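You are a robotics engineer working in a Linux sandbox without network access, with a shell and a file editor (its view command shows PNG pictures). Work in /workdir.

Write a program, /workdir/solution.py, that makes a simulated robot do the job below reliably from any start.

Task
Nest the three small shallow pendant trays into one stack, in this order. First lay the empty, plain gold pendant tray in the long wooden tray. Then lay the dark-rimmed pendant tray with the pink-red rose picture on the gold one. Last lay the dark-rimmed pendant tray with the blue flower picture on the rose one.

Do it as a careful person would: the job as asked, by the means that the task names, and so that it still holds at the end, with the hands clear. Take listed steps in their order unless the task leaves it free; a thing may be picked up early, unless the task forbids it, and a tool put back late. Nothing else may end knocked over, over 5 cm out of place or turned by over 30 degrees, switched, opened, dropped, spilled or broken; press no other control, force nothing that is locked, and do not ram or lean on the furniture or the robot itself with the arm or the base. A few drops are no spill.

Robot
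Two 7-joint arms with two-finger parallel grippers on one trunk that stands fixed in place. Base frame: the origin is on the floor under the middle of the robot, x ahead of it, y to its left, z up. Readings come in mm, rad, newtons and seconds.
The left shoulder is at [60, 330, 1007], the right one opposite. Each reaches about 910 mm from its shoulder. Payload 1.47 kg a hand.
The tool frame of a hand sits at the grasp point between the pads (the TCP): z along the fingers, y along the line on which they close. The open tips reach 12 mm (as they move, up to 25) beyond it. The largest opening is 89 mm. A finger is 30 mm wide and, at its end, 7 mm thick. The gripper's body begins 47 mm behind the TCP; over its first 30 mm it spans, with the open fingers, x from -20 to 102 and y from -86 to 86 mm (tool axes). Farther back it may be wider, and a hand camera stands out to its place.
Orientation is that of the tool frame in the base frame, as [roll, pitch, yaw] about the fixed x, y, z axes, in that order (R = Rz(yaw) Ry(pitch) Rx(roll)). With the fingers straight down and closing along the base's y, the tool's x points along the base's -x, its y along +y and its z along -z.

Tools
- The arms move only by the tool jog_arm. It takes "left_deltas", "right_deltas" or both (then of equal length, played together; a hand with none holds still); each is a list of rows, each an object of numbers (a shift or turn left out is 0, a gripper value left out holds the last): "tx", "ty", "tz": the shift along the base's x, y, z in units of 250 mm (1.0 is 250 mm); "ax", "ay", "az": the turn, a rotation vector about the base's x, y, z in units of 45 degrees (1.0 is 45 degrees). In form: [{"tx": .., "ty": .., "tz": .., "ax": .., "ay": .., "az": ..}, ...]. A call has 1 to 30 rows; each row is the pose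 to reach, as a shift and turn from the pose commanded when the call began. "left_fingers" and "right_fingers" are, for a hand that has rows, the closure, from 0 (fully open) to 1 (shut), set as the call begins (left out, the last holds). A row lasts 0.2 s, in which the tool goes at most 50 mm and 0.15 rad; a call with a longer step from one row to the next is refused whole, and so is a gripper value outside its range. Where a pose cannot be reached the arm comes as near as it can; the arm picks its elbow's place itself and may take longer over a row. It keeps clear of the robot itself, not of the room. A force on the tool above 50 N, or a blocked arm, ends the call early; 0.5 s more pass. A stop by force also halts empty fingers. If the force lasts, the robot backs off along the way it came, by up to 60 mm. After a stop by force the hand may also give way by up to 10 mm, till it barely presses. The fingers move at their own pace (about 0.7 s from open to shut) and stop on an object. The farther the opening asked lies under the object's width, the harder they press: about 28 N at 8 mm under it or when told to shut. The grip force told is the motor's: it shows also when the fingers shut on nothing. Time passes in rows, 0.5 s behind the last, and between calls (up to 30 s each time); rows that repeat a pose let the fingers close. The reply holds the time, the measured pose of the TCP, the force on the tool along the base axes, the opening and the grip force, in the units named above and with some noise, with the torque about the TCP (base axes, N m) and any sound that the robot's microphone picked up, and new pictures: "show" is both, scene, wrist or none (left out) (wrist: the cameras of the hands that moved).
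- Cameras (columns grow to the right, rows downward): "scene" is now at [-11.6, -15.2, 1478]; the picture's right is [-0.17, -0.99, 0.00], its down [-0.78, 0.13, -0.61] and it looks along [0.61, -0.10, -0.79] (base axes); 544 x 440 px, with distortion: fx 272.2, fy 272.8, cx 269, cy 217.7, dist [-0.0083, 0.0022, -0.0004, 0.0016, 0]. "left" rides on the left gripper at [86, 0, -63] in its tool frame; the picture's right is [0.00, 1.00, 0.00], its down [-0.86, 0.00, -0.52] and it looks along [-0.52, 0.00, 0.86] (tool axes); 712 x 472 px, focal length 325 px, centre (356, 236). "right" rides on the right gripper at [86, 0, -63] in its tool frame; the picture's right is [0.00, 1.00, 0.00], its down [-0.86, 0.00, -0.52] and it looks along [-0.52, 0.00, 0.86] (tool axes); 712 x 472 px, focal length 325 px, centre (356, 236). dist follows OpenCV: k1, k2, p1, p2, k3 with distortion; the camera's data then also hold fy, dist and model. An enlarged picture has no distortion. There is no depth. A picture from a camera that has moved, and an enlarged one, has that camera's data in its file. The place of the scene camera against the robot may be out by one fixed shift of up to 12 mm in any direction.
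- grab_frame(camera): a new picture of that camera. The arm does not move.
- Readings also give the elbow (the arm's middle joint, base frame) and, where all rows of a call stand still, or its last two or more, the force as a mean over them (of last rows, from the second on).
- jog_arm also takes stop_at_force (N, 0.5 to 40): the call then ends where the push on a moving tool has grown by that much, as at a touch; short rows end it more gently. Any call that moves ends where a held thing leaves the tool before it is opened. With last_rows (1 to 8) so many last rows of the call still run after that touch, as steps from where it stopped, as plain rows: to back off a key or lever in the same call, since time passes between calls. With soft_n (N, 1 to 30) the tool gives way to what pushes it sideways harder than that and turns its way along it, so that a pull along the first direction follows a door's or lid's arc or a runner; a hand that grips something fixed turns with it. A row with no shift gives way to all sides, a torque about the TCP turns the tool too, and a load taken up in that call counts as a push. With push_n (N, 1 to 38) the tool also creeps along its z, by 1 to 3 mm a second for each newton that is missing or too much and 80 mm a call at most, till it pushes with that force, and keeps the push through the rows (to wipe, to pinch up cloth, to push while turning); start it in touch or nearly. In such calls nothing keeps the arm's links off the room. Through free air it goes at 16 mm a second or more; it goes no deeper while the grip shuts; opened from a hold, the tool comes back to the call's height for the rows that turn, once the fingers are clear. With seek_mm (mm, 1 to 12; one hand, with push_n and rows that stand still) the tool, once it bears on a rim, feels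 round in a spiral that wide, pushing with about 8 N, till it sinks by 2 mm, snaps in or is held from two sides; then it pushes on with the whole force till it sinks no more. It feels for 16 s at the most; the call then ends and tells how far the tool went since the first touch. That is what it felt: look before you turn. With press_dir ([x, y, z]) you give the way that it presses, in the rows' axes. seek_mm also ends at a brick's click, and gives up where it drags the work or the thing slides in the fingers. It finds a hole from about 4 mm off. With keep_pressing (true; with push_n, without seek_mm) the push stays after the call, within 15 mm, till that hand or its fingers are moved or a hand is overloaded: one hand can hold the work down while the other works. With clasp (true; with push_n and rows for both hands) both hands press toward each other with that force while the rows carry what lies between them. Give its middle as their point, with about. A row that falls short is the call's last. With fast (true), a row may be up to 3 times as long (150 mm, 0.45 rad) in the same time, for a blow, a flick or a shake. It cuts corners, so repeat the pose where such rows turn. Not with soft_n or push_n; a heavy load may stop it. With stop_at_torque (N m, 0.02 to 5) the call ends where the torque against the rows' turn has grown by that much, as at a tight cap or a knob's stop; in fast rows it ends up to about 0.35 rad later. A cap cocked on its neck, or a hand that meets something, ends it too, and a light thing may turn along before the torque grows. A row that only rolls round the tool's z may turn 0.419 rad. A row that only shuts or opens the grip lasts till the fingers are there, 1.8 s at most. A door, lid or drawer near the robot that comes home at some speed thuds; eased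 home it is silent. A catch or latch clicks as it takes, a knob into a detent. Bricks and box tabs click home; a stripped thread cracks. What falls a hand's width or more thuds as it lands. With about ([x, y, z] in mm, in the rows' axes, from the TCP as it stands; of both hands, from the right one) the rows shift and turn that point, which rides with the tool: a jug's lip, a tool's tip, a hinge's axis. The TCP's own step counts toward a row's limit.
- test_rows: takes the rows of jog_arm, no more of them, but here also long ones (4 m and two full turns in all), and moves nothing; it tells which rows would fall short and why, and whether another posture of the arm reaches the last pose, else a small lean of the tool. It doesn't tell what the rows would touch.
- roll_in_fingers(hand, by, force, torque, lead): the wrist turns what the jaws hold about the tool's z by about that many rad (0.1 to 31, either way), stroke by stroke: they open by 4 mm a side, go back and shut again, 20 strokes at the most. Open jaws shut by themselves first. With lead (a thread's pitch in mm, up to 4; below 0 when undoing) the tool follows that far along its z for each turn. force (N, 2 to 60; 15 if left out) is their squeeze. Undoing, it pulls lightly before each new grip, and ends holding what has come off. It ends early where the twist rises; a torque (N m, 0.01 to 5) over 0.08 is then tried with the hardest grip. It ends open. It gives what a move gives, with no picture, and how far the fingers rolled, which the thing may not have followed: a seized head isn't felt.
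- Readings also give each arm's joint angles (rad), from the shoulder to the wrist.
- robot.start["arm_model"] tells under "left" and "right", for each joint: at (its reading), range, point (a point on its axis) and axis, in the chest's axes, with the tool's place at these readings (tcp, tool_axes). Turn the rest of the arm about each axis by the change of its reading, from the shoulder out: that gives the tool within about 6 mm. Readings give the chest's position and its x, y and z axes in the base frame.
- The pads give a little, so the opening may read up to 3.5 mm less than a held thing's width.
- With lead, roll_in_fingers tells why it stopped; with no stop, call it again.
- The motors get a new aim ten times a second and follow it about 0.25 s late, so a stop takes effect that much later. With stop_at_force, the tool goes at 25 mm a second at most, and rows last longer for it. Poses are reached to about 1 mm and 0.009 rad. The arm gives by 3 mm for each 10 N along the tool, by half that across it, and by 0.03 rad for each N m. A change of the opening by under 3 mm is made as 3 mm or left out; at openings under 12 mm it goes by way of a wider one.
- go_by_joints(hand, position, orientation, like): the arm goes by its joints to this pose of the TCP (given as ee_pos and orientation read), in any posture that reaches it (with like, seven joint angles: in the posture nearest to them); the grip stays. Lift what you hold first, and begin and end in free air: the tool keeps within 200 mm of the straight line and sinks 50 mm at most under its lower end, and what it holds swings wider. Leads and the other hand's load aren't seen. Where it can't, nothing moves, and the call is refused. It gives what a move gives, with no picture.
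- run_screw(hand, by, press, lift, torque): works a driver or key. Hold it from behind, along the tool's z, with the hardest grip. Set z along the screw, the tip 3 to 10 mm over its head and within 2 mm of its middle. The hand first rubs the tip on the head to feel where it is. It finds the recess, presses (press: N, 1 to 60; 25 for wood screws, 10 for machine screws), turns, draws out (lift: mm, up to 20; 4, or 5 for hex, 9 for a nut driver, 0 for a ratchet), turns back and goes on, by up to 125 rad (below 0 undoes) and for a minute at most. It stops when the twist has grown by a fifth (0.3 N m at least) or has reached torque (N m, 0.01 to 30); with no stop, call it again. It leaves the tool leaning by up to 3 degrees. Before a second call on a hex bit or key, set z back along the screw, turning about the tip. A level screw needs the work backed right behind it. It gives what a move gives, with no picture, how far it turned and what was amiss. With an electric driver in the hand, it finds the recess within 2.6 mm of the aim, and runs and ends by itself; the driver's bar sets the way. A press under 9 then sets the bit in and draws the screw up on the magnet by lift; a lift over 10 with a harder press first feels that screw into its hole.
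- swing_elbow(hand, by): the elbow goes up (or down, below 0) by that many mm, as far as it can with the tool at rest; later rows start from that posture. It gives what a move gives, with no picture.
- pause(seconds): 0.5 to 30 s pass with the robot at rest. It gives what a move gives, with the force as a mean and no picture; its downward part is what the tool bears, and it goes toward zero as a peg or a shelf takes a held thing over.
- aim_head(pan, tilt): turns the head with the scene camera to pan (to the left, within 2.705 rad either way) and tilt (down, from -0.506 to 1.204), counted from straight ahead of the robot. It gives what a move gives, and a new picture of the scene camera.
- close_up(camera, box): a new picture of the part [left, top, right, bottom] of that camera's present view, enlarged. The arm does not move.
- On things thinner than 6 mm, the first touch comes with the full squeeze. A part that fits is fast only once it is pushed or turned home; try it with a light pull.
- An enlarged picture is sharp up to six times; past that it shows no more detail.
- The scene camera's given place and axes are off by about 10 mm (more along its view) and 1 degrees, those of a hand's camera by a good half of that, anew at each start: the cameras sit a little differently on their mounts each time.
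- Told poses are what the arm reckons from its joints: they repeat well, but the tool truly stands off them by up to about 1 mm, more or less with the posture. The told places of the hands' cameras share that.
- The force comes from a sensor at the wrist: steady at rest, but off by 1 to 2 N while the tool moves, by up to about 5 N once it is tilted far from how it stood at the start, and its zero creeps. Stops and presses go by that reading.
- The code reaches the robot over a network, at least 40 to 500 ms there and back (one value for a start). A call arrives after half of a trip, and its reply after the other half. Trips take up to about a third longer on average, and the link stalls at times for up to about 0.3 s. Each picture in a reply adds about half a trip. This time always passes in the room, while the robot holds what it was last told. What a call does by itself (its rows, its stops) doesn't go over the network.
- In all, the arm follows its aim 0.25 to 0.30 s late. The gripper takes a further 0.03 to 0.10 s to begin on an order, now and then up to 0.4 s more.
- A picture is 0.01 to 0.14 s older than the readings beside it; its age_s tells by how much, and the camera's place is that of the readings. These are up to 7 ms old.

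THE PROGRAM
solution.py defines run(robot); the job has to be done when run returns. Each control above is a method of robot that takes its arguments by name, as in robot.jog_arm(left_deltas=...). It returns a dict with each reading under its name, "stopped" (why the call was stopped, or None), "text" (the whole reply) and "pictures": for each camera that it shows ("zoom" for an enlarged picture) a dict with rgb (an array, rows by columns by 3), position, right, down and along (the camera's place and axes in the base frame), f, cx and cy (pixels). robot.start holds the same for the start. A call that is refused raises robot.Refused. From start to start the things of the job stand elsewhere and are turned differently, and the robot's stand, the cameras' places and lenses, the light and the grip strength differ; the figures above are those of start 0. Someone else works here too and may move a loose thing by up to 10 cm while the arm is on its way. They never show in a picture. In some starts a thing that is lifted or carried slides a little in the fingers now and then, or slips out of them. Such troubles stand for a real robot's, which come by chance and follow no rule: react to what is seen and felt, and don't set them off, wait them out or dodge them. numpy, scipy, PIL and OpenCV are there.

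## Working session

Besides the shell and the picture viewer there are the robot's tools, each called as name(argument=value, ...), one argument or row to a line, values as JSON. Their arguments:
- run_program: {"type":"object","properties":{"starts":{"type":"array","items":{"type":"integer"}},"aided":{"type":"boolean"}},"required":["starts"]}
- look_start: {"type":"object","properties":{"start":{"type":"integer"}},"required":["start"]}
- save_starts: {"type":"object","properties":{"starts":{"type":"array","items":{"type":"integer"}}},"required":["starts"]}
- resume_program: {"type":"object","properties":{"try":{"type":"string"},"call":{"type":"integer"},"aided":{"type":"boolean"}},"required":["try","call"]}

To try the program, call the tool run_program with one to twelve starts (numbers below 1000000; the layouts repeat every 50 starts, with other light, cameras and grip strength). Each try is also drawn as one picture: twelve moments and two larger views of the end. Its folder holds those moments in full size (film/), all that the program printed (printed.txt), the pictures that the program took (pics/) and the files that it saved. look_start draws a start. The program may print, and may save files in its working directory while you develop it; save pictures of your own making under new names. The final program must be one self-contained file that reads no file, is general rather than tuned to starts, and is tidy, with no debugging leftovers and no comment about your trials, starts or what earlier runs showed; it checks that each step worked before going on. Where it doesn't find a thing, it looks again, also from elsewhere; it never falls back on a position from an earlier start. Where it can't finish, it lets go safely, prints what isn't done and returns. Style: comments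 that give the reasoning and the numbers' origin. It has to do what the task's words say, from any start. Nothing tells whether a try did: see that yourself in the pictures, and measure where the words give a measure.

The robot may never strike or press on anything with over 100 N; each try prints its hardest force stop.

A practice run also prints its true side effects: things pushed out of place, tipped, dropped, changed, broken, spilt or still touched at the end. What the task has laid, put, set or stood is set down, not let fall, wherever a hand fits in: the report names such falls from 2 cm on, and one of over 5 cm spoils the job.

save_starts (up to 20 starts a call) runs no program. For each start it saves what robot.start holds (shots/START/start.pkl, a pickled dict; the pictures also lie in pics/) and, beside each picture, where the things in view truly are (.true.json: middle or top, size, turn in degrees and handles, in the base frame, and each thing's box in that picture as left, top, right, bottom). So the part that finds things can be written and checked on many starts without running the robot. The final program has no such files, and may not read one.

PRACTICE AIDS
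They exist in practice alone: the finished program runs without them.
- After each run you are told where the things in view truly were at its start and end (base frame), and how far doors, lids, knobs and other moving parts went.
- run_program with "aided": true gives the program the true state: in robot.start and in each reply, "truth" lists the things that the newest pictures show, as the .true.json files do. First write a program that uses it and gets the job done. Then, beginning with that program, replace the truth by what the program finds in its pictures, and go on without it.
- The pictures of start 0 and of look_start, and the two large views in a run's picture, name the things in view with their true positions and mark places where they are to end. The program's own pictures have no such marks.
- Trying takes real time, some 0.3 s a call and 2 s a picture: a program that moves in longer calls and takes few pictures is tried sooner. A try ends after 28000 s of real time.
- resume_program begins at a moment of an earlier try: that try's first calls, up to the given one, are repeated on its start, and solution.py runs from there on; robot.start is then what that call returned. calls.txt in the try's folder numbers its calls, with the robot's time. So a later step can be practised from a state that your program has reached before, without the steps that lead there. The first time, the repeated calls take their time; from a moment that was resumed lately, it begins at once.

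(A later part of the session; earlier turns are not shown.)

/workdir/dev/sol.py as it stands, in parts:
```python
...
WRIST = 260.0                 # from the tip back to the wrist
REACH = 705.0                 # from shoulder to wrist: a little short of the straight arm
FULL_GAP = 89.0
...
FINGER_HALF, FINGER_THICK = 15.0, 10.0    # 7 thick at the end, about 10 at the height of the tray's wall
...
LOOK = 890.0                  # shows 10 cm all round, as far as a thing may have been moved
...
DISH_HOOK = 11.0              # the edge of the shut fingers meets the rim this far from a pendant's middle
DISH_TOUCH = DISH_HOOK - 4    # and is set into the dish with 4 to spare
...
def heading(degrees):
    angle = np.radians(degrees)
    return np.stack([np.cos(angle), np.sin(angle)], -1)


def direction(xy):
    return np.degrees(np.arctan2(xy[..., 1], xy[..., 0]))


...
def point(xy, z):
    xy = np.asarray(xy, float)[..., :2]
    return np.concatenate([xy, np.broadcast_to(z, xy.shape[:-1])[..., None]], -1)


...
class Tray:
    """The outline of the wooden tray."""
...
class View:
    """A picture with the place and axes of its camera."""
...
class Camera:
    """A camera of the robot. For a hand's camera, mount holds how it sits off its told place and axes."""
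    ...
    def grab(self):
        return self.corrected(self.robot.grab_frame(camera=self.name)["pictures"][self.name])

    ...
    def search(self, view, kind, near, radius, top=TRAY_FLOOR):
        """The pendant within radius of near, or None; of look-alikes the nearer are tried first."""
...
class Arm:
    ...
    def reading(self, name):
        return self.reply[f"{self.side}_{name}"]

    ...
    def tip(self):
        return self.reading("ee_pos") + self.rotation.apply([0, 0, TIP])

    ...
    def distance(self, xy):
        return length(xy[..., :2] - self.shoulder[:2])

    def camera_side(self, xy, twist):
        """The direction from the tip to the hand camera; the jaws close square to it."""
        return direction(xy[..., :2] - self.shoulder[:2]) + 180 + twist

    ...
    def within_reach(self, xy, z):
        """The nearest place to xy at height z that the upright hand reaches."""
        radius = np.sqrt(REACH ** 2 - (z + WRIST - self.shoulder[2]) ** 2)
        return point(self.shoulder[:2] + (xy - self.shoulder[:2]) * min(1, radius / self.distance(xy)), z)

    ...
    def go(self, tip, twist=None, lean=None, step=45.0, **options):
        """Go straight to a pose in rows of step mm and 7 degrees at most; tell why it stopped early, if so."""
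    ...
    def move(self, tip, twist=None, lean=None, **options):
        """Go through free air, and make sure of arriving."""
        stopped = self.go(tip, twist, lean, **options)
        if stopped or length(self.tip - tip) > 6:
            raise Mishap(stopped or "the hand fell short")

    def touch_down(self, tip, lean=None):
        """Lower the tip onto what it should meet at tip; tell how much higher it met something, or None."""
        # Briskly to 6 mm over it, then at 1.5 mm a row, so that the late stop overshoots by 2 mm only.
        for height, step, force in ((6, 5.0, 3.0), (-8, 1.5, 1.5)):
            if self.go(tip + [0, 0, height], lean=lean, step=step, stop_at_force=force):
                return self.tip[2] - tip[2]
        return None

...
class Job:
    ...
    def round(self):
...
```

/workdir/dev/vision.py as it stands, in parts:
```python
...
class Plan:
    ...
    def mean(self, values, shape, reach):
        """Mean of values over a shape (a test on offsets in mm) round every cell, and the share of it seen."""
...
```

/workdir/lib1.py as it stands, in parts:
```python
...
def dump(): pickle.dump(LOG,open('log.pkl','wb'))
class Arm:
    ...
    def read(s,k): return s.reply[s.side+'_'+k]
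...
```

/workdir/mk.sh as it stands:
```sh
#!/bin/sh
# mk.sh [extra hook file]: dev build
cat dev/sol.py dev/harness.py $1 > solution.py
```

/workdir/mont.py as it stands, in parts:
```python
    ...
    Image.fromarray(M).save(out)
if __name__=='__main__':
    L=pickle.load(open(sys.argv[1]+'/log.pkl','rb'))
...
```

```bash
cd /workdir && grep -E '^      #(16[5-9]|17[0-1]|18[9]|19[0-4]|33[0-9]|36[3-7]) ' runs/011_start4/debug.txt | sed 's/ q \[[^]]*\]//' | cut -c1-150; python brief.py 011_start9
```

```text
      #167 l t260 1 [642.  -38.6 800.1] F [0.0, -0.1, 0.1] gap 0.0 
      #168 l t262 4 [641.5 -38.9 781.3] F [-0.8, 0.0, -0.4] gap 0.0 
      #169 l t264 10 [642.9 -38.6 778.9] F [0.1, 0.0, 0.0] gap 0.0 stopped in row 5 (left hand): the force on the tool changed by as much as was as
      #170 l t267 15 [647.  -26.7 773.3] F [0.1, 0.1, -0.1] gap 0.0 
      #171 l t270 12 [668.4  30.7 769.8] F [-0.9, -2.9, 6.1] gap 0.0 
      #191 l t294 1 [661.6   3.5 798. ] F [0.2, 0.0, -0.3] gap 0.0 
      #192 l t296 4 [661.4   2.3 779.7] F [0.3, -0.1, 0.0] gap 0.0 
      #193 l t297 10 [661.5   3.3 773.1] F [0.2, -0.1, 0.3] gap 0.0 stopped in row 6 (left hand): the force on the tool changed by as much as was as
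      #194 l t301 14 [688.6  77.5 769.9] F [0.6, 0.9, 5.9] gap 0.0 
      #330 l t490 3 [669.8 160.8 800. ] F [0.6, 0.0, -0.1] gap 45.1 
      #333 l t495 19 [669.6 160.2 763.3] F [0.2, -0.2, -0.2] gap 45.1 
      #334 l t496 1 [670.1 160.2 764.6] F [0.9, 0.6, 2.2] gap 31.7 
      #335 l t498 3 [669.  160.5 782.1] F [-0.1, 0.0, -0.6] gap 31.7 
      #336 l t499 2 [695.1 179.9 781.9] F [0.1, -0.2, -0.7] gap 31.7 
      #337 l t500 3 [695.  180.2 770.9] F [0.0, -0.2, -0.2] gap 31.7 
      #338 l t502 10 [695.3 179.8 764.7] F [0.4, 0.1, 0.0] gap 31.7 stopped in row 6 (left hand): the force on the tool changed by as much as was as
      #339 l t503 1 [695.3 179.8 764.7] F [0.5, 0.1, -0.1] gap 45.1 
      #364 l t532 1 [737.2 201.1 795.4] F [0.1, 0.2, -0.3] gap 0.0 
      #365 l t533 4 [737.5 200.1 777.4] F [0.2, 0.0, 0.3] gap 0.0 
      #366 l t535 10 [736.9 200.3 773.3] F [-0.3, 0.0, 0.6] gap 0.0 stopped in row 6 (left hand): the force on the tool changed by as much as was as
      #367 l t537 6 [707.  202.6 772.7] F [2.0, -0.3, 4.9] gap 0.0 
===== 011_start9
#22 (right, Disc([ 688.7 -310.  762.5] tilt 1.1 eye 244.0)) | empt [ 686.8 -309.4] z763 t0 e244 tray [576, 27] 97
#25 Tray([575.3 26.3] 96.8) | tray [576, 27] 97
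    plan_grip  ([ 688.7 -310. ], 50.0, 45.0, 760.0)
     td  0.2
#37 (right, Disc([ 638.2 -218.  764.1] tilt 5.8 eye 224.0)) | empt [ 636.9 -217.2] z766 t4 e224 tray [576, 27] 97
#40 Tray([575.8 25.6] 96.7) | tray [576, 27] 97
    plan_grip  ([ 638.2 -218. ], 25.0, 45.0, 760.0)
    put_down (right, gold, [ 680. -215.], 760.0)
     td  0.1
#54 (right, Disc([ 680.5 -216.2 762.9] tilt 0.7 eye 224.0)) | empt [ 678.8 -215.2] z763 t0 e225 tray [576, 27] 97
    plan_grip  ([ 680.5 -216.2], 20.0, 45.0, 760.0)
     td  0.4
#70 (right, Disc([641. -71.2 778.3] tilt 1.2 eye 236.0)) | empt [640.2 -70.6] z777 t0 e237 tray [576, 27] 97
#73 Tray([576.4 25.6] 96.6) | tray [576, 27] 97
    plan_grip  ([640.6 -72.7], 50.0, 45.0, 764.0)
     td  0.1
    put_down (right, gold, [576.4  25.6], 764.0, 55.0)
     td  0.1
#88 (right, Disc([577.8 26.3 768.9] tilt 0.3 eye 260.0)) | empt [576.8  27.9] z767 t0 e259 tray [579, 26] 98
#94 Tray([579.7 24.5] 97.3) | tray [579, 26] 98
    is_laid  -> True
#111 (left, Disc([592.6 373. 762.8] tilt 0.2 eye 84.0)) | tray [579, 26] 98 rose [592.6 375. ] z763 t0 e84
#114 Tray([577.9 24.8] 97.9) | tray [579, 26] 98
    plan_grip  ([592.6 373. ], 90.0, 45.0, 760.0)
     td  0.5
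    !! pick_up Mishap('the rose pendant is not in the fingers')
#125 (left, Disc([583.4 373.5 762.7] tilt 0.5 eye 48.0)) | tray [579, 26] 98 rose [583.5 375.8] z763 t0 e52
#128 Tray([577.2 22.6] 97.6) | tray [579, 26] 98
    plan_grip  ([583.4 373.5], 30.0, 45.0, 760.0)
     td  0.4
    DROP rose [534.3   5.8] outside -10.2 to goal 48.6
#141 (left, Disc([537.5  4.5 774.9] tilt 21.7 eye 4.0)) | tray [579, 26] 98 rose [537.   6.] z781 t22 e0
#144 Tray([578.3 24.5] 97.7) | tray [579, 26] 98
    plan_grip  None
    plan_slide  ([585.5 -35.5], [ -8.5 -23.5], [283.3 284. ])
     td  1.5
#157 (left, Disc([562.4 -10.5 773.1] tilt 16.3 eye 4.0)) | tray [594, 13] 98 rose [562.   -8.3] z777 t16 e4
    plan_grip  ([560.9 -10.9], 50.0, 45.0, 764.0)
    !! pick_up Mishap("stopped in row 16 (left hand): the force on the tool changed by as much as was asked; the c
#167 (left, Disc([562.1 -10.5 773. ] tilt 15.9 eye 56.0)) | tray [594, 13] 98 rose [562.   -8.3] z777 t16 e4
#170 Tray([594.1 11.5] 97.8) | tray [594, 13] 98
    plan_grip  None
    plan_slide  ([602.1 -50.5], [-14.3 -20.5], [268.  269.1])
     td  0.9
#183 (left, Disc([598.9 -51.9 767.7] tilt 0.5 eye 4.0)) | tray [594, 13] 98 rose [599.  -50.1] z767 t0 e2
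    plan_grip  ([598.9 -51.9], 50.0, 45.0, 764.0)
     td  0.6
#200 (right, Disc([ 584.1 -108.9 774.3] tilt 25.4 eye 340.0)) | tray [594, 16] 98 rose [ 582.2 -107.9] z784 t25 e344
#203 Tray([593.8 14.7] 97.4) | tray [594, 16] 98
    plan_grip  None
    plan_slide  ([600.1 -60.9], [-1. 35.], [69.4 65.4])
     td  0.2
#215 (right, Disc([592.8 -87. 773. ] tilt 22.6 eye 344.0)) | tray [600, 35] 98 rose [592.1 -87.2] z782 t22 e348
    plan_grip  None
    plan_slide  ([600.8 -55. ], [-3.6 34.8], [72.1 69.3])
     td  0.7
#228 (right, Disc([595.4 -77.7 772.3] tilt 20.3 eye 348.0)) | tray [601, 42] 98 rose [594.  -77.4] z780 t20 e351
    plan_grip  ([595.6 -79.2], 75.0, 57.0, 764.0)
    !! pick_up Mishap("stopped in row 17 (right hand): the force on the tool changed by as much as was asked; the 
#237 (right, Disc([595.7 -77.6 772.7] tilt 20.2 eye 348.0)) | tray [601, 42] 98 rose [594.  -77.4] z780 t20 e351
#240 Tray([602.6 39.2] 98.0) | tray [601, 42] 98
    plan_grip  None
    plan_slide  ([611.7 -37.6], [-4.3 29.7], [73.7 70.7])
     td  0.5
#252 (right, Disc([601.2 -63. 766.6] tilt 0.5 eye 348.0)) | tray [606, 52] 98 rose [600.1 -62.3] z767 t0 e350
    plan_grip  None
    plan_slide  ([609.2 -39. ], [-0.7 25. ], [66.  64.1])
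     td  0.8
#264 (right, Disc([609.7 -39.7 766.3] tilt 0.4 eye 348.0)) | tray [606, 52] 98 rose [608.1 -39.3] z767 t0 e350
    plan_grip  ([609.7 -39.7], 310.0, 45.0, 764.0)
     td  -0.1
    put_down (right, rose, [606.1  53. ], 767.0, 255.0)
     td  0.1
#288 (right, Disc([606.9 54.1 769.4] tilt 0.3 eye 300.0)) | tray [607, 55] 98 rose [604.9  54.4] z770 t0 e302
#294 Tray([604.6 57.1] 97.7) | tray [607, 55] 98
    is_laid  -> True
#296 (right, Disc([ 611.4 -236.8 763. ] tilt 0.3 eye 352.0)) | tray [607, 55] 98 blue [ 610.1 -236.2] z763 t0 e348
    plan_grip  ([ 611.4 -236.8], 340.0, 45.0, 760.0)
     td  0.1
    DROP blue flower [620.1  19.4] outside -44.8 to goal 37.4
#310 (right, Disc([619.2 18.1 766.1] tilt 0.5 eye 96.0)) | tray [607, 55] 98 blue [618.   18.9] z767 t0 e2
#313 Tray([604.  55.8] 97.5) | tray [607, 55] 98
    plan_grip  ([619.2  18.1], 75.0, 45.0, 764.0)
     td  0.2
    !! pick_up Mishap('the blue flower pendant is not in the fingers')
#325 (right, Disc([626.1 20.1 766.6] tilt 0.5 eye 112.0)) | tray [608, 55] 98 blue [625.   21.1] z767 t0 e359
#328 Tray([609.9 51. ] 98.2) | tray [608, 55] 98
    plan_grip  ([626.1  20.1], 65.0, 45.0, 764.0)
     td  0.4
    !! pick_up Mishap('the blue flower pendant is not in the fingers')
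#339 (right, Disc([627.4 20.3 766.5] tilt 0.6 eye 352.0)) | tray [610, 55] 99 blue [626.   21.3] z767 t0 e355
#342 Tray([610.2 52. ] 99.1) | tray [610, 55] 99
    plan_grip  ([630.1  18.9], 300.0, 45.0, 764.0)
     td  0.2
    DROP blue flower [582.2 -96.9] outside 7.7 to goal 153.4
#356 (right, Disc([ 578.5 -102.8 770.4] tilt 28.1 eye 32.0)) | tray [607, 52] 98 blue [ 576.6 -102.1] z781 t28 e32
#359 Tray([603.7 53.8] 97.2) | tray [607, 52] 98
    plan_grip  ([ 578.7 -105.8], 70.0, 57.0, 760.0)
    put_down (right, blue flower, [ 585. -130.], 760.0)
     td  -0.2
#374 (right, Disc([ 584.5 -124.1 762.4] tilt 0.5 eye 32.0)) | tray [607, 52] 98 blue [ 582.7 -124.3] z763 t0 e35
    plan_grip  ([ 583.5 -125.2], 25.0, 45.0, 760.0)
     td  0.3
    put_down (right, blue flower, [603.6  53.9], 770.0, 55.0)
     td  -0.2
#394 (right, Disc([605.7 53.6 772.1] tilt 0.1 eye 300.0)) | tray [607, 52] 98 blue [604.2  54.1] z773 t0 e79
#400 Tray([607.2 49.8] 97.6) | tray [607, 52] 98
    is_laid  -> True
```

```bash
cd /workdir && sed -n '356,368p' runs/011_start4/calls.txt | cut -c1-140; python brief.py 011_start8 011_start18 | grep -v '     td' | cut -c1-170
```

```text
356 521.4 s grab_frame
357 521.7 s close_up
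358 523.1 s jog_arm
359 523.2 s grab_frame
360 528.2 s jog_arm
361 529.7 s jog_arm
362 529.8 s grab_frame
363 530.0 s close_up
364 531.6 s jog_arm
365 533.1 s jog_arm
366 534.9 s jog_arm
367 536.8 s jog_arm
368 538.0 s jog_arm
===== 011_start8
#22 (right, Disc([ 647.3 -341.3 763.1] tilt 0.6 eye 40.0)) | empt [ 649.  -340.6] z763 t0 e41 tray [600, -29] -4
#25 Tray([597.8 -29. ] 176.5) | tray [600, -29] -4
    plan_grip  ([ 647.3 -341.3], 30.0, 45.0, 760.0)
    DROP gold [573.   29.9] outside 2.3 to goal 63.9
#38 (right, Disc([571.6 47.6 762. ] tilt 3.3 eye 60.0)) | empt [572.1  46.5] z763 t0 e61 tray [600, -29] -4
#41 Tray([598.1 -29. ] 176.5) | tray [600, -29] -4
    plan_grip  ([571.7  49.1], 50.0, 45.0, 760.0)
    DROP gold [641.7  36. ] outside 12.5 to goal 78.3
#54 (right, Disc([639.6 35.8 769.3] tilt 31.7 eye 20.0)) | empt [639.6  33.8] z782 t31 e33 tray [600, -29] -4
#57 Tray([597.6 -29.1] 176.8) | tray [600, -29] -4
    plan_grip  ([640.   43.2], 55.0, 57.0, 760.0)
    !! pick_up Mishap('the gold pendant has moved')
#63 (right, Disc([639.2 36.4 769.6] tilt 31.3 eye 24.0)) | empt [639.6  33.8] z782 t31 e33 tray [600, -29] -4
#66 Tray([598.9 -28.3] 176.6) | tray [600, -29] -4
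    plan_grip  ([639.6  45.4], 55.0, 57.0, 760.0)
    !! pick_up Mishap('the gold pendant has moved')
#72 (right, Disc([639.6 36.2 769.1] tilt 31.2 eye 24.0)) | empt [639.6  33.8] z782 t31 e33 tray [600, -29] -4
#75 Tray([597.6 -28.9] 176.5) | tray [600, -29] -4
    plan_slide  ([599.6  76.2], [-24.1   6.5], [133. 128.])
#105 (left, Disc([635.1 45.7 763.2] tilt 1.6 eye 44.0)) | empt [634.9  44.4] z763 t0 e40 tray [600, -29] -4
#108 Tray([596.6 -26.1] 176.6) | tray [600, -29] -4
    plan_grip  ([635.4  48.7], 290.0, 45.0, 760.0)
    put_down (left, gold, [596.6 -26.1], 764.0, 220.0)
#124 (left, Disc([590.7 -26.6 768.5] tilt 0.6 eye 336.0)) | empt [589.4 -27.2] z767 t0 e334 tray [600, -29] -4
#130 Tray([605.2 -27.2] 176.4) | tray [600, -29] -4
    is_laid  -> True
#132 (left, Disc([564.7 310. 762.9] tilt 0.2 eye 196.0)) | tray [600, -29] -4 rose [563.8 309.3] z763 t0 e199
    plan_grip  ([564.7 310. ], 20.0, 45.0, 760.0)
    DROP rose [618.4  23.4] outside -3.6 to goal 57.7
#146 (left, Disc([618.9 38.4 770.7] tilt 28.6 eye 228.0)) | tray [600, -29] -4 rose [619.6  37.1] z784 t28 e230
#149 Tray([598.4 -28.6] 176.3) | tray [600, -29] -4
    plan_grip  ([619.2  45.9], 295.0, 45.0, 760.0)
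    put_down (left, rose, [625.  70.], 760.0)
#164 (left, Disc([625.3 60.3 762.8] tilt 0.3 eye 228.0)) | tray [600, -29] -4 rose [624.5  59.1] z763 t0 e231
    plan_grip  ([625.3  60.3], 85.0, 45.0, 760.0)
    DROP rose [533.5  37.7] outside 7.0 to goal 86.0
#179 (left, Disc([533.4 42. 770.9] tilt 30.7 eye 240.0)) | tray [600, -29] -4 rose [532.9  41.5] z785 t31 e242
#182 Tray([598.3 -28.6] 176.1) | tray [600, -29] -4
    plan_grip  ([534.6  52.4], 295.0, 45.0, 760.0)
    put_down (left, rose, [550.  75.], 760.0)
#197 (left, Disc([550.1 62.4 762.4] tilt 0.3 eye 236.0)) | tray [600, -29] -4 rose [550.   61.5] z763 t0 e240
    plan_grip  ([550.1  62.4], 275.0, 45.0, 760.0)
    put_down (left, rose, [591.1 -27.4], 767.0, 220.0)
#217 (left, Disc([590.2 -26.8 770. ] tilt 0.2 eye 336.0)) | tray [600, -29] -4 rose [590.  -27.1] z770 t0 e179
#223 Tray([600.3 -26.9] 176.5) | tray [600, -29] -4
    is_laid  -> True
#229 (right, Disc([ 571.8 -231.1 762.7] tilt 0.6 eye 196.0)) | tray [600, -29] -4 blue [ 572.9 -231. ] z763 t0 e194
    plan_grip  ([ 571.8 -231.1], 20.0, 45.0, 760.0)
    DROP blue flower [659.3 -96.7] outside 11.1 to goal 98.0
#243 (right, Disc([657.3 -99.8 772.3] tilt 23.7 eye 264.0)) | tray [600, -29] -4 blue [658.6 -99. ] z779 t26 e262
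#246 Tray([601.2 -29. ] 176.3) | tray [600, -29] -4
    plan_grip  None
    plan_slide  ([ 681.3 -139.8], [ 12.5 -32.7], [269.4 273.8])
#258 (right, Disc([ 678.4 -140.4 762.7] tilt 0.8 eye 260.0)) | tray [600, -29] -4 blue [ 679.6 -141. ] z763 t0 e261
    plan_grip  ([ 678.4 -140.4], 75.0, 45.0, 760.0)
    DROP blue flower [596.5 -15.5] outside -41.8 to goal 12.9
#272 (right, Disc([599.2 -9.3 771.7] tilt 18.2 eye 292.0)) | tray [600, -29] -4 blue [599.6 -10.3] z780 t18 e291
#275 Tray([600.8 -29. ] 176.7) | tray [600, -29] -4
    plan_grip  None
    plan_slide  ([647.2 -25.3], [ 13.1 -21.3], [270.1 273.7])
#287 (right, Disc([616.8 -16.5 770.5] tilt 15.4 eye 184.0)) | tray [610, -32] -3 blue [617.2 -17.4] z776 t15 e296
    plan_grip  ([615.8 -17.7], 20.0, 57.0, 764.0)
    put_down (right, blue flower, [660. -35.], 764.0)
#303 (right, Disc([656.8 -37.3 766.8] tilt 0.2 eye 260.0)) | tray [609, -31] -3 blue [657.7 -37.1] z767 t0 e260
    plan_grip  ([656.8 -37.3], 40.0, 45.0, 764.0)
     overhang  4.5
    put_down (right, blue flower, [660. -35.], 764.0)
    !! sight Mishap('the rose pendant does not lie as it was laid')
    !! lay Mishap('the rose pendant does not lie as it was laid')
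#322 (right, Disc([587. -34.1 770.1] tilt 0.4 eye 352.0)) | tray [605, -29] -3 rose [587.8 -34.8] z770 t0 e197
     overhang  4.5
    is_laid  -> False
#328 Tray([604. -29.9] 176.7) | tray [605, -29] -3
    plan_grip  ([587.  -34.1], 335.0, 45.0, 764.0)
    put_down (right, rose, [585.1 -37.6], 767.0, 335.0)
#349 (right, Disc([585.3 -37.7 769.5] tilt 0.8 eye 196.0)) | tray [605, -29] -3 rose [585.8 -37.8] z770 t0 e197
#355 Tray([601.8 -29. ] 176.9) | tray [605, -29] -3
    is_laid  -> True
#357 (right, Disc([660. -34.4 766.9] tilt 1.0 eye 356.0)) | tray [605, -29] -3 blue [660.  -34.7] z767 t0 e355
    plan_grip  ([660.  -34.4], 325.0, 45.0, 764.0)
    put_down (right, blue flower, [585.4 -33.8], 770.0, 325.0)
#377 (right, Disc([585.1 -33.2 772.4] tilt 0.7 eye 196.0)) | tray [605, -25] -2 blue [586. -34.] z773 t0 e0
#383 Tray([621.4 -25.1] -1.5) | tray [605, -25] -2
    is_laid  -> True
===== 011_start18
#22 (right, Disc([ 632.3 -329.7 763. ] tilt 0.6 eye 276.0)) | empt [ 631.4 -329. ] z763 t0 e279 tray [605, -28] 19
#25 Tray([604.4 -29.5] 17.9) | tray [605, -28] 19
    plan_grip  ([ 632.3 -329.7], 290.0, 45.0, 760.0)
    DROP gold [ 597.1 -104.1] outside 13.7 to goal 74.9
#39 (right, Disc([ 599.5 -107.7 762.9] tilt 2.1 eye 332.0)) | empt [ 597.6 -106.9] z763 t0 e329 tray [605, -28] 19
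#42 Tray([603.8 -26.4] 19.1) | tray [605, -28] 19
    plan_grip  ([ 600.6 -110.5], 270.0, 45.0, 760.0)
    DROP gold [706.1 -65.4] outside 15.3 to goal 109.5
#55 (right, Disc([705.9 -69.8 767.5] tilt 27.9 eye 344.0)) | empt [703.5 -67.1] z780 t27 e332 tray [605, -28] 19
#58 Tray([603.3 -24.9] 18.6) | tray [605, -28] 19
    plan_grip  ([707.1 -72.6], 270.0, 57.0, 760.0)
    !! pick_up Mishap('the gold pendant has moved')
#64 (right, Disc([705.9 -69.9 767.7] tilt 28.0 eye 344.0)) | empt [703.5 -67.1] z780 t27 e332 tray [605, -28] 19
#67 Tray([603.5 -25.5] 18.8) | tray [605, -28] 19
    plan_grip  ([707.  -72.6], 90.0, 57.0, 760.0)
    put_down (right, gold, [710. -95.], 760.0)
#81 (right, Disc([710.7 -92.2 762.6] tilt 0.3 eye 316.0)) | empt [708.9 -91.4] z763 t0 e320 tray [605, -28] 19
    plan_grip  ([710.7 -92.2], 310.0, 45.0, 760.0)
    put_down (right, gold, [603.5 -25.5], 764.0, 340.0)
#98 (right, Disc([603.7 -26.2 766.7] tilt 1.2 eye 0.0)) | empt [602.  -25.9] z767 t0 e359 tray [605, -28] 19
#104 Tray([604. -27.2] 18.4) | tray [605, -28] 19
    is_laid  -> True
#125 (left, Disc([706.6 281. 762.8] tilt 0.3 eye 4.0)) | tray [605, -28] 19 rose [706.  281.8] z763 t0 e3
#128 Tray([600.7 -27.1] 18.9) | tray [605, -28] 19
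    plan_grip  ([706.6 281. ], 20.0, 45.0, 760.0)
#140 (left, Disc([651.8 -36.3 766.3] tilt 0.3 eye 16.0)) | tray [605, -28] 19 rose [651.1 -35. ] z767 t0 e15
#143 Tray([600.8 -28.7] 18.7) | tray [605, -28] 19
    plan_grip  None
    plan_slide  ([659.8  -4.3], [ 6.1 24.3], [108.2 105.3])
#154 (left, Disc([658.4 -5.4 766.4] tilt 0.3 eye 12.0)) | tray [605, -28] 19 rose [658.1  -5. ] z767 t0 e15
    plan_grip  ([658.4  -5.4], 55.0, 45.0, 764.0)
    DROP rose [591.8 -28.7] outside -52.0 to goal 12.8
#168 (left, Disc([589.8 -29.3 769.6] tilt 0.5 eye 312.0)) | tray [607, -33] 17 rose [589.  -28.7] z770 t0 e355
#171 Tray([602.8 -32.4] 16.3) | tray [607, -33] 17
    plan_grip  ([589.8 -29.3], 335.0, 45.0, 764.0)
    put_down (left, rose, [595.1 -37. ], 767.0, 240.0)
#193 (left, Disc([598.8 -36.4 770.1] tilt 0.5 eye 356.0)) | tray [607, -33] 17 rose [598.1 -35.6] z770 t0 e239
#199 Tray([610.7 -31. ] 16.7) | tray [607, -33] 17
    is_laid  -> True
#205 (right, Disc([ 710.3 -302.1 762.3] tilt 0.4 eye 108.0)) | tray [607, -33] 17 blue [ 709.1 -301.8] z763 t0 e106
    plan_grip  ([ 710.3 -302.1], 300.0, 45.0, 760.0)
    DROP blue flower [573.7  -7.3] outside -21.7 to goal 37.8
#220 (right, Disc([575.5 -8.2 770.9] tilt 18.4 eye 120.0)) | tray [607, -33] 17 blue [573.1  -7.4] z781 t19 e121
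#223 Tray([605.5 -30.4] 16.6) | tray [607, -33] 17
    plan_grip  ([575.9  -9.6], 75.0, 45.0, 764.0)
    put_down (right, blue flower, [555.  60.], 760.0)
#240 (left, Disc([553.8 63.1 762.8] tilt 0.4 eye 128.0)) | tray [605, -34] 17 blue [553.3  63.7] z763 t0 e125
    plan_grip  ([553.8  63.1], 325.0, 45.0, 760.0)
#258 (right, Disc([ 583.7 -110.  769.7] tilt 31.3 eye 120.0)) | tray [605, -34] 17 blue [ 581.8 -109.6] z785 t31 e116
#261 Tray([604.2 -35.5] 16.2) | tray [605, -34] 17
    plan_grip  ([ 586.5 -118.6], 85.0, 45.0, 760.0)
    put_down (right, blue flower, [ 590. -145.], 760.0)
#275 (right, Disc([ 588.1 -132.2 761.9] tilt 0.5 eye 116.0)) | tray [605, -34] 17 blue [ 586.8 -132.6] z763 t0 e116
    plan_grip  ([ 588.1 -132.2], 290.0, 45.0, 760.0)
    put_down (right, blue flower, [599.  -35.7], 770.0, 340.0)
#295 (right, Disc([598.8 -35.2 771.5] tilt 0.5 eye 176.0)) | tray [605, -34] 17 blue [597.  -35.3] z773 t0 e175
#301 Tray([603. -33.3] 16.4) | tray [605, -34] 17
    is_laid  -> True
```

```bash
cd /workdir && cat > dev/hook_slide.py <<'E'

def _run(robot):
    class A(Arm):
        def __init__(s, robot, side):
            s.robot, s.side, s.reply = robot, side, robot.start
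            s.sign = 1 if side == 'left' else -1
            s.shoulder = np.array([60., 330. * s.sign, 1007.]); s.camera = Camera(robot, side, s); s.parked = False
    arm = A(robot, 'left')
    def true(name):
        t = robot.truth[name]; return np.array(t['centre'][:2]) - 4 * heading(t['yaw'] + 90)
    def state():
        arm.camera.grab(); return true('bluebell pendant'), np.array(robot.truth['work tray']['top'][:2])
    arm.move(arm.within_reach(np.array([720., 200.]), LOOK), 190)
    p, t = state()
    n = 0
    for angle, dz, step, push in [(25,0,2,0),(25,-0.3,2,0),(25,0,4,0),(35,0,2,0),(35,-0.3,2,0),(25,0.3,2,0),(25,0,2,1),(25,0,1,1),(25,-0.6,2,0),(25,0,2,0),(35,0,2,0),(25,0,1,0)]:
        target = np.array([[695., 205], [700, 180], [690, 200], [710, 190]])[n % 4] + t - [702, 137]; n += 1
        way = heading(direction(target - p)); goal = p + 22 * way
        best = None
        for turn in sorted(range(-90, 91, 10), key=abs):
            toward = heading(direction(way) + turn); cos, sin = heading(angle)
            tw = (direction(toward) + 180 - arm.camera_side(p, 0)) % 360
            if arm.distance(p + WRIST * sin * toward) < REACH - 30 and abs(tw - 180) < 155: break
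        lean = angle * toward
        to_tip = FINGER_HALF * point(-cos * toward, sin) - [0, 0, 1]
        start = point(p + DISH_TOUCH * way, 767) + to_tip
        arm.move(start + [0, 0, 45], tw, lean, gap=0.0)
        early = arm.touch_down(start, lean)
        f0 = arm.reading('force'); z0 = arm.tip[2]
        end = point(goal + DISH_HOOK * way + to_tip[:2], z0 + dz)
        arm.go(end, None, lean, step=step, **({'push_n': push} if push else {}))
        f1 = arm.reading('force'); z1 = arm.tip[2]
        arm.go(arm.tip + [0, 0, 45], None, lean, gap=FULL_GAP / 2)
        p2, t2 = state()
        print('lean %d turn %d dz %.1f step %d push %d: early %.1f F0 %s F1 %s dz %.1f | moved %.1f side %.1f tray %s' % (angle, turn, dz, step, push, early, f0, f1, z1 - z0, (p2 - p) @ way, (p2 - p) @ heading(direction(way) + 90), t2 - t))
        p, t = p2, t2
E
./mk.sh dev/hook_slide.py
```

```text
(no output)
```

resume_program(
  try="011_start4",
  call=358,
  aided=true,
)

```text
start 4: the program ran to its end; ended at 682 s after 74 calls; force stops 0; side effects: work tray was pushed out of place; picture: runs/012_start4/film.png
truly, at the start (base frame, mm): empty pendant tray middle [599.0, -156.0, 761.0], turned 95.0 degrees; work tray top [669.0, 77.0, 764.0], turned -83.0 degrees; rose pendant middle [671.0, 490.0, 761.0], turned 97.0 degrees; bluebell pendant middle [524.0, -68.0, 761.0], turned 63.0 degrees; wooden work tray middle [669.0, 77.0, 767.0], turned -83.0 degrees; navy backing disc middle [812.0, -41.0, 761.0], turned -90.0 degrees; ochre-inked charm middle [811.0, 97.0, 764.0], turned -52.0 degrees; flat glue brush middle [808.0, -235.0, 764.0], turned 73.0 degrees
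truly, at the end (base frame, mm): empty pendant tray middle [689.0, 88.0, 765.0], turned 163.0 degrees; work tray top [702.0, 137.0, 764.0], turned -89.0 degrees; rose pendant middle [689.0, 95.0, 768.0], turned 23.0 degrees; bluebell pendant middle [707.0, 187.0, 765.0], turned 146.0 degrees; wooden work tray middle [702.0, 137.0, 767.0], turned -89.0 degrees; ochre-inked charm middle [811.0, 97.0, 764.0], turned -52.0 degrees; finished flower charm middle [893.0, 171.0, 764.0], turned -62.0 degrees; twine loop middle [914.0, 198.0, 761.0]; twine loop middle [920.0, 196.0, 761.0]; twine knot middle [933.0, 218.0, 763.0], turned -90.0 degrees; ink-stained scrap paper middle [853.0, 15.0, 760.0], its own corners [[780.0, 98.0, 760.0], [779.0, -68.0, 763.0], [925.0, -69.0, 760.0], [926.0, 97.0, 763.0]], 100% lying open; punch drawer middle [832.0, 435.0, 770.0], slid to 0.0 (shut 0.0, open 135.0); punch lever middle [873.0, 435.0, 870.0], turned to -18.0 degrees (shut -18.0, open 8.0); punch ram middle [880.0, 435.0, 834.0], slid to -17.6 (shut -18.0, open 8.0); navy backing disc middle [812.0, -41.0, 761.0], turned -90.0 degrees; circle punch middle [860.0, 435.0, 810.0], turned -90.0 degrees
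truly, parts that move: heat tool switch slides from 0 (shut) to 10 (open) mm: 0 at the start, 0 to 0 on the way, 0 at the end; punch drawer slides from 0 (shut) to 135 (open) mm: 0 at the start, 0 to 0 on the way, 0 at the end; punch lever turns from -18 (shut) to 8 (open) degrees: -18 at the start, -18 to -18 on the way, -18 at the end; punch ram slides from -18 (shut) to 8 (open) mm: -17.6 at the start, -17.6 to -17.6 on the way, -17.6 at the end
lean 25 turn 0 dz 0.0 step 2 push 0: early 0.6 F0 [-0.3, 0.3, 0.3] F1 [-0.2, -0.1, -0.4] dz 0.6 | moved 3.0 side 0.3 tray [0. 0.]
lean 25 turn 0 dz -0.3 step 2 push 0: early 0.4 F0 [-0.4, 0.1, 0.3] F1 [-0.1, 0.0, -0.1] dz -0.5 | moved 2.8 side 0.3 tray [0. 0.]
lean 25 turn 0 dz 0.0 step 4 push 0: early 0.6 F0 [0.0, -0.1, 0.1] F1 [0.2, 0.3, -0.1] dz 0.4 | moved 2.0 side 0.0 tray [0. 0.]
lean 35 turn 0 dz 0.0 step 2 push 0: early 0.3 F0 [0.0, 0.2, 0.5] F1 [0.4, 0.3, -0.3] dz 0.3 | moved 3.6 side -0.2 tray [0. 0.]
lean 35 turn 0 dz -0.3 step 2 push 0: early 0.8 F0 [-0.2, 0.1, 0.5] F1 [0.8, 0.0, -0.2] dz -0.9 | moved 1.3 side -0.7 tray [0. 0.]
lean 25 turn 0 dz 0.3 step 2 push 0: early 0.6 F0 [-0.1, 0.3, 0.4] F1 [-0.2, -0.1, -0.1] dz 0.6 | moved 2.8 side -0.0 tray [0. 0.]
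lean 25 turn 0 dz 0.0 step 2 push 1: early 0.6 F0 [-0.1, 0.0, 0.7] F1 [1.1, 0.1, 3.0] dz -0.2 | moved 22.6 side 4.2 tray [0. 0.]
lean 25 turn -80 dz 0.0 step 1 push 1: early 0.5 F0 [-0.1, 0.3, 0.2] F1 [-0.6, -0.1, 0.8] dz 0.1 | moved 21.8 side 0.6 tray [0. 0.]
lean 25 turn 0 dz -0.6 step 2 push 0: early 1.0 F0 [-0.3, -0.2, 0.3] F1 [-0.2, -0.2, 0.1] dz -1.0 | moved 2.3 side 0.5 tray [0. 0.]
lean 25 turn 0 dz 0.0 step 2 push 0: early 0.4 F0 [0.3, -0.1, 0.4] F1 [0.2, 0.0, -0.1] dz -0.3 | moved 2.7 side 1.7 tray [0. 0.]
lean 35 turn 0 dz 0.0 step 2 push 0: early 0.9 F0 [-0.4, 0.1, 0.3] F1 [-0.4, -0.1, 0.0] dz -0.1 | moved 2.7 side -0.7 tray [0. 0.]
lean 25 turn 40 dz 0.0 step 1 push 0: early 0.8 F0 [-0.1, -0.2, 0.3] F1 [-0.2, -0.3, -0.2] dz 0.0 | moved 0.7 side 0.7 tray [0. 0.]
```

```bash
cd /workdir && python - <<'E'
s=open('dev/hook_slide.py').read()
s=s.replace("true('bluebell pendant')","true(NAME)").replace("np.array([720., 200.])","np.array([665., 20.])")
a=s.index("    for angle, dz"); b=s.index("\n",a)
s=s[:a]+"    for angle, dz, step, push in [(25,0,2,1),(25,0,2,1),(25,0,4,1),(35,0,2,1),(35,0,4,1),(45,0,2,1),(25,0,6,1),(25,0,3,1.5),(35,0,3,1.5),(25,0,3,1)]:"+s[b:]
s=s.replace("np.array([[695., 205], [700, 180], [690, 200], [710, 190]])[n % 4] + t - [702, 137]","np.array([[690., 50], [680, 80], [700, 60], [675, 50]])[n % 4] + t - [690, 115]")
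s=s.replace("{'push_n': push}","{'push_n': push, 'press_dir': [0, 0, -1]}").replace("DISH_TOUCH * way","3 * way").replace("DISH_HOOK * way","6 * way")
s+="NAME = 'empty pendant tray'\n"
open('dev/hook_slide2.py','w').write(s)
E
./mk.sh dev/hook_slide2.py
```

```text
(no output)
```

resume_program(
  try="011_start4",
  call=185,
  aided=true,
)

```text
start 4: the program ran to its end; ended at 408 s after 62 calls; force stops 0; side effects: none; picture: runs/013_start4/film.png
truly, at the start (base frame, mm): empty pendant tray middle [599.0, -156.0, 761.0], turned 95.0 degrees; work tray top [669.0, 77.0, 764.0], turned -83.0 degrees; rose pendant middle [671.0, 490.0, 761.0], turned 97.0 degrees; bluebell pendant middle [524.0, -68.0, 761.0], turned 63.0 degrees; wooden work tray middle [669.0, 77.0, 767.0], turned -83.0 degrees; navy backing disc middle [812.0, -41.0, 761.0], turned -90.0 degrees; ochre-inked charm middle [811.0, 97.0, 764.0], turned -52.0 degrees; flat glue brush middle [808.0, -235.0, 764.0], turned 73.0 degrees
truly, at the end (base frame, mm): empty pendant tray middle [686.0, 58.0, 765.0], turned 138.0 degrees; work tray top [690.0, 115.0, 764.0], turned -88.0 degrees; rose pendant middle [671.0, 490.0, 761.0], turned 97.0 degrees; bluebell pendant middle [524.0, -68.0, 761.0], turned 63.0 degrees; wooden work tray middle [690.0, 115.0, 767.0], turned -88.0 degrees; ochre-inked charm middle [811.0, 97.0, 764.0], turned -52.0 degrees; navy backing disc middle [812.0, -41.0, 761.0], turned -90.0 degrees; ink-stained scrap paper middle [853.0, 15.0, 760.0], its own corners [[780.0, 98.0, 760.0], [779.0, -68.0, 763.0], [925.0, -69.0, 760.0], [926.0, 97.0, 763.0]], 100% lying open; flat glue brush middle [808.0, -235.0, 764.0], turned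 73.0 degrees; lid middle [925.0, -205.0, 830.0], turned -90.0 degrees; decoupage glue jar middle [925.0, -205.0, 796.0], turned -90.0 degrees; punch drawer middle [832.0, 435.0, 770.0], slid to 0.0 (shut 0.0, open 135.0); cork ring middle [1010.0, -155.0, 766.0], turned -90.0 degrees; felt-faced presser middle [880.0, -285.0, 792.0], turned -90.0 degrees; circle punch middle [860.0, 435.0, 810.0], turned -90.0 degrees
truly, parts that move: heat tool switch slides from 0 (shut) to 10 (open) mm: 0 at the start, 0 to 0 on the way, 0 at the end; punch drawer slides from 0 (shut) to 135 (open) mm: 0 at the start, 0 to 0 on the way, 0 at the end; punch lever turns from -18 (shut) to 8 (open) degrees: -18 at the start, -18 to -18 on the way, -18 at the end; punch ram slides from -18 (shut) to 8 (open) mm: -17.6 at the start, -17.6 to -17.6 on the way, -17.6 at the end
lean 25 turn 20 dz 0.0 step 2 push 1: early 0.8 F0 [-0.1, 0.0, 0.1] F1 [-0.5, -0.8, 2.1] dz -0.1 | moved 15.8 side -0.1 tray [0. 0.]
lean 25 turn 0 dz 0.0 step 2 push 1: early 0.9 F0 [0.0, 0.1, 0.7] F1 [-0.3, -1.0, 2.0] dz -0.1 | moved 16.2 side 0.3 tray [0. 0.]
lean 25 turn 40 dz 0.0 step 4 push 1: early 0.8 F0 [0.0, -0.3, 0.4] F1 [0.3, 0.1, 0.1] dz 0.1 | moved 12.2 side -0.8 tray [0. 0.]
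lean 35 turn 0 dz 0.0 step 2 push 1: early 0.7 F0 [0.0, -0.1, 0.1] F1 [0.0, -0.5, 2.0] dz -0.1 | moved 15.6 side -2.7 tray [0. 0.]
lean 35 turn 90 dz 0.0 step 4 push 1: early 1.0 F0 [0.1, -0.2, 0.5] F1 [-0.1, -0.4, 0.1] dz -0.1 | moved 8.5 side -0.9 tray [0. 0.]
lean 45 turn 0 dz 0.0 step 2 push 1: early 0.9 F0 [0.5, -0.2, 0.3] F1 [0.4, 0.1, 0.4] dz 0.1 | moved 16.1 side -0.2 tray [0. 0.]
lean 25 turn 90 dz 0.0 step 6 push 1: early 0.9 F0 [-0.3, 0.8, 1.4] F1 [0.0, 0.5, 1.0] dz -0.2 | moved 9.8 side -0.4 tray [0. 0.]
lean 25 turn 0 dz 0.0 step 3 push 1: early 0.5 F0 [-0.1, -0.1, 0.2] F1 [0.4, 0.0, -0.2] dz 0.0 | moved 15.6 side -0.1 tray [0. 0.]
lean 35 turn 90 dz 0.0 step 3 push 1: early 0.8 F0 [0.1, -0.1, 0.6] F1 [-0.1, 0.1, 2.1] dz -0.2 | moved 14.8 side -1.6 tray [0. 0.]
lean 25 turn 0 dz 0.0 step 3 push 1: early 1.1 F0 [0.3, 0.2, -0.1] F1 [-0.5, -1.4, 1.9] dz -0.4 | moved 13.3 side -1.6 tray [0. 0.]
```

```bash
cd /workdir && grep -A7 -m1 '>> pick_up (right, gold, Disc(\[639.6  35.8' runs/011_start8/debug.txt | cut -c1-170; grep -A7 -m1 '>> pick_up (right, gold, Disc(\[705.9 -69.8' runs/011_start18/debug.txt | cut -c1-170; cat > lg.py <<'E'
import pickle, cv2, numpy as np, importlib.util, sys
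spec=importlib.util.spec_from_file_location('s','/workdir/dev/sol.py'); s=importlib.util.module_from_spec(spec); spec.loader.exec_module(s)
def load(run):
    out={}
    for n,call,cam,pics,truth in pickle.load(open('/workdir/runs/%s/log.pkl'%run,'rb')):
        for name,p in pics.items():
            out[n]=dict(p,call=call,cam=cam,truth=truth,png=p['rgb'])
    return out
def pic(L,n):
    p=dict(L[n]); p['rgb']=cv2.imdecode(p['png'],1); return p
def sheet(ims,path,cols=3,w=480):
    ims=[cv2.resize(i,(w,int(w*472/712))) for i in ims]
    while len(ims)%cols: ims.append(np.zeros_like(ims[0]))
    cv2.imwrite(path,np.vstack([np.hstack(ims[i:i+cols]) for i in range(0,len(ims),cols)])[...,::-1])
if __name__=='__main__':
    ims=[]
    for a in sys.argv[1:]:
        run,ns=a.split(':'); L=load(run)
        for n in ns.split(','):
            im=pic(L,int(n))['rgb'].copy(); cv2.putText(im,n,(8,30),0,1,(0,255,0),2); ims.append(im)
    sheet(ims,'/tmp/s.png')
E
python lg.py 011_start8:54,60,61,383,130 011_start18:55,61,62,70
```

```text
>> pick_up (right, gold, Disc([639.6  35.8 769.3] tilt 31.7 eye 20.0), ([640.   43.2], 55.0, 57.0, 760.0), 0)
      #59 r t65 8 [640.2  42.4 891.9] F [0.1, -0.2, 0.1] gap 88.7 q [0.5, 0.9, 0.2, 0.8, -0.2, 1.4, 2.3] 
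      #60 r t66 3 [639.7  43.  798.8] F [0.1, -0.1, -0.3] gap 56.9 q [0.5, 1.0, 0.2, 1.0, -0.2, 1.2, 2.3] 
     measure (view, gold, [638.1  34.3 769.3]) -> None #62
!! pick_up Mishap('the gold pendant has moved')
>> locate (gold)
      #63 r t68 3 [638.8  37.  889.5] F [0.0, -0.3, 0.3] gap 88.7 q [0.5, 0.9, 0.2, 0.9, -0.2, 1.4, 2.2] 
     measure (view, gold, [639.1  36.8 764. ]) -> Disc([639.2  36.4 769.6] tilt 31.3 eye 24.0) #65
>> pick_up (right, gold, Disc([705.9 -69.8 767.5] tilt 27.9 eye 344.0), ([707.1 -72.6], 270.0, 57.0, 760.0), 0)
      #60 r t75 4 [701.9 -74.7 890.6] F [-0.4, 0.7, 0.9] gap 88.8 q [0.2, 1.0, 0.5, 0.8, -0.4, 1.4, -1.4] 
      #61 r t76 3 [706.6 -72.5 798.3] F [-0.1, 0.4, -0.3] gap 56.8 q [0.1, 1.1, 0.5, 0.9, -0.5, 1.3, -1.4] 
     measure (view, gold, [705.9 -68.3 767.5]) -> None #63
!! pick_up Mishap('the gold pendant has moved')
>> locate (gold)
      #64 r t78 3 [701.5 -71.9 891.4] F [0.0, 0.3, 0.4] gap 88.8 q [0.2, 1.0, 0.5, 0.8, -0.4, 1.5, -1.4] 
     measure (view, gold, [705.4 -68.8 764. ]) -> Disc([705.9 -69.9 767.7] tilt 28.0 eye 344.0) #66Traceback (most recent call last):
  File "/workdir/lg.py", line 20, in <module>
    im=pic(L,int(n))['rgb'].copy(); cv2.putText(im,n,(8,30),0,1,(0,255,0),2); ims.append(im)
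       ~~~^^^^^^^^^^
  File "/workdir/lg.py", line 10, in pic
    p=dict(L[n]); p['rgb']=cv2.imdecode(p['png'],1); return p
           ~^^^
KeyError: 54
```

View /tmp/s.png

```text
The path /tmp/s.png does not exist. Please provide a valid path.
```

```bash
cd /workdir && python lg.py 011_start8:56,61,62,384,131 011_start18:57,62,63,71
```

```text
(no output)
```

View /tmp/s.png

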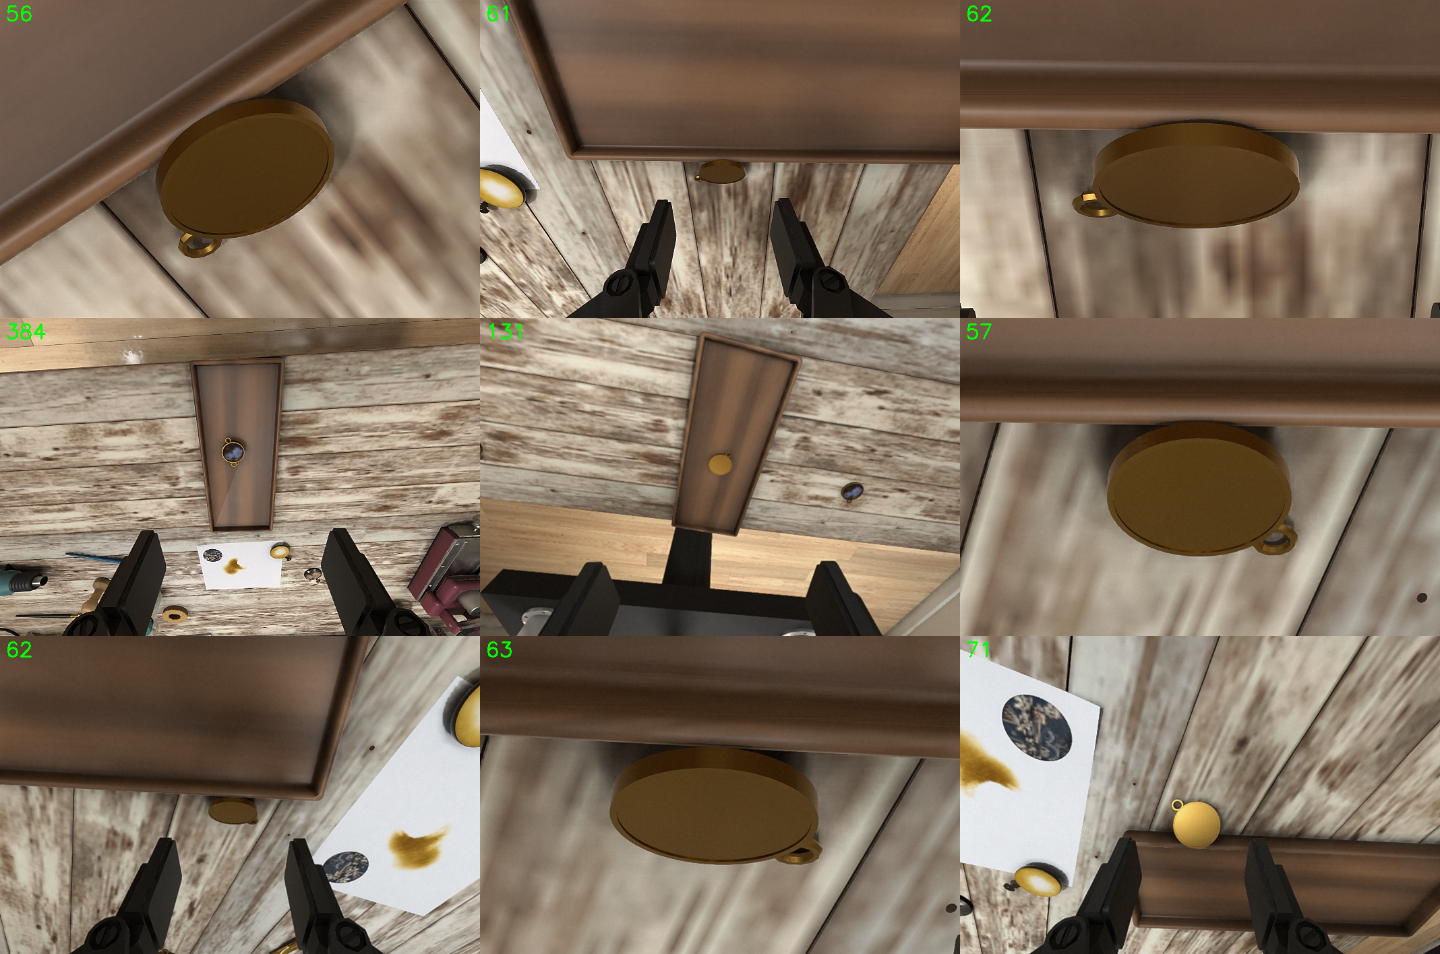

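```bash
cd /workdir && cat > trayset.py <<'E'
import re, glob, pickle, numpy as np, lg
from scipy.spatial.transform import Rotation
s=lg.s
AX=np.array([[0,1,0],[-0.856,0,-0.517],[-0.517,0,0.856]])
def build(runs):
    out=[]
    for run in runs:
        L=lg.load(run); mounts={'l':np.zeros(6),'r':np.zeros(6)}; last=None; side=None; prev=None
        for l in open('runs/%s/debug.txt'%run):
            if l.startswith('      #'): last=int(l.split()[0][1:]); side=l.split()[1]
            m=re.search(r'calibrate .*-> \S+ \[([^\]]*)\] \[([^\]]*)\]',l)
            if m: mounts[side]=np.r_[[float(v) for v in m[1].split()],np.radians([float(v) for v in m[2].split()])]
            if l.startswith('   measure_tray') and 'TRUE' in l and last+1 in L:
                t=re.search(r'tray \[([^\]]*)\] (\S+?);?\s',l.split('TRUE')[1]+' ')
                p=lg.pic(L,last+1); v=s.View(p); R=Rotation.from_matrix(v.axes.T@AX); mt=mounts[side]
                v.place+=R.apply(mt[:3]); v.axes=Rotation.from_rotvec(R.apply(mt[3:])).apply(v.axes)
                out.append((run,last+1,dict(p,position=v.place,right=v.axes[0],down=v.axes[1],along=v.axes[2],png=None,truth=None),[float(x) for x in t[1].split(',')][:2],float(t[2])))
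    return out
def evaluate(data,find,refine,show=6):
    errs=[]
    for run,n,p,xy,yaw in data:
        v=s.View(p); T=s.Tray(xy,yaw); near=np.array(xy)+[7,-5]
        c=find([v],near-280,near+280)
        if c is None: errs.append((99,99,99,99,99,run,n)); continue
        r=refine(v,c); e=(r.middle-T.middle)@T.axes.T; e0=(c.middle-T.middle)@T.axes.T
        errs.append((e[0],e[1],(r.yaw-yaw+90)%180-90,e0[0],e0[1],run,n))
    E=np.array([e[:5] for e in errs]); print(len(E),'rms',np.sqrt((E**2).mean(0)).round(1),'max',np.abs(E).max(0).round(1))
    for e in sorted(errs,key=lambda e:-np.hypot(e[0],e[1]))[:show]: print(np.round(e[:5],1),e[5:])
if __name__=='__main__':
    import sys
    data=build([d.split('/')[1] for d in sorted(glob.glob('runs/0*_start*')) if d.split('/')[1][:3] in sys.argv[1:]])
    pickle.dump(data,open('trayset.pkl','wb')); evaluate(data,s.find_tray,s.refine_tray,10)
E
time python trayset.py 009 010 011
```

```text
Traceback (most recent call last):
  File "/workdir/trayset.py", line 31, in <module>
    data=build([d.split('/')[1] for d in sorted(glob.glob('runs/0*_start*')) if d.split('/')[1][:3] in sys.argv[1:]])
  File "/workdir/trayset.py", line 8, in build
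    L=lg.load(run); mounts={'l':np.zeros(6),'r':np.zeros(6)}; last=None; side=None; prev=None
  File "/workdir/lg.py", line 5, in load
    for n,call,cam,pics,truth in pickle.load(open('/workdir/runs/%s/log.pkl'%run,'rb')):
        ^^^^^^^^^^^^^^^^^^^^^
ValueError: not enough values to unpack (expected 5, got 3)

real	0m0.428s
user	0m0.558s
sys	0m0.067s
```

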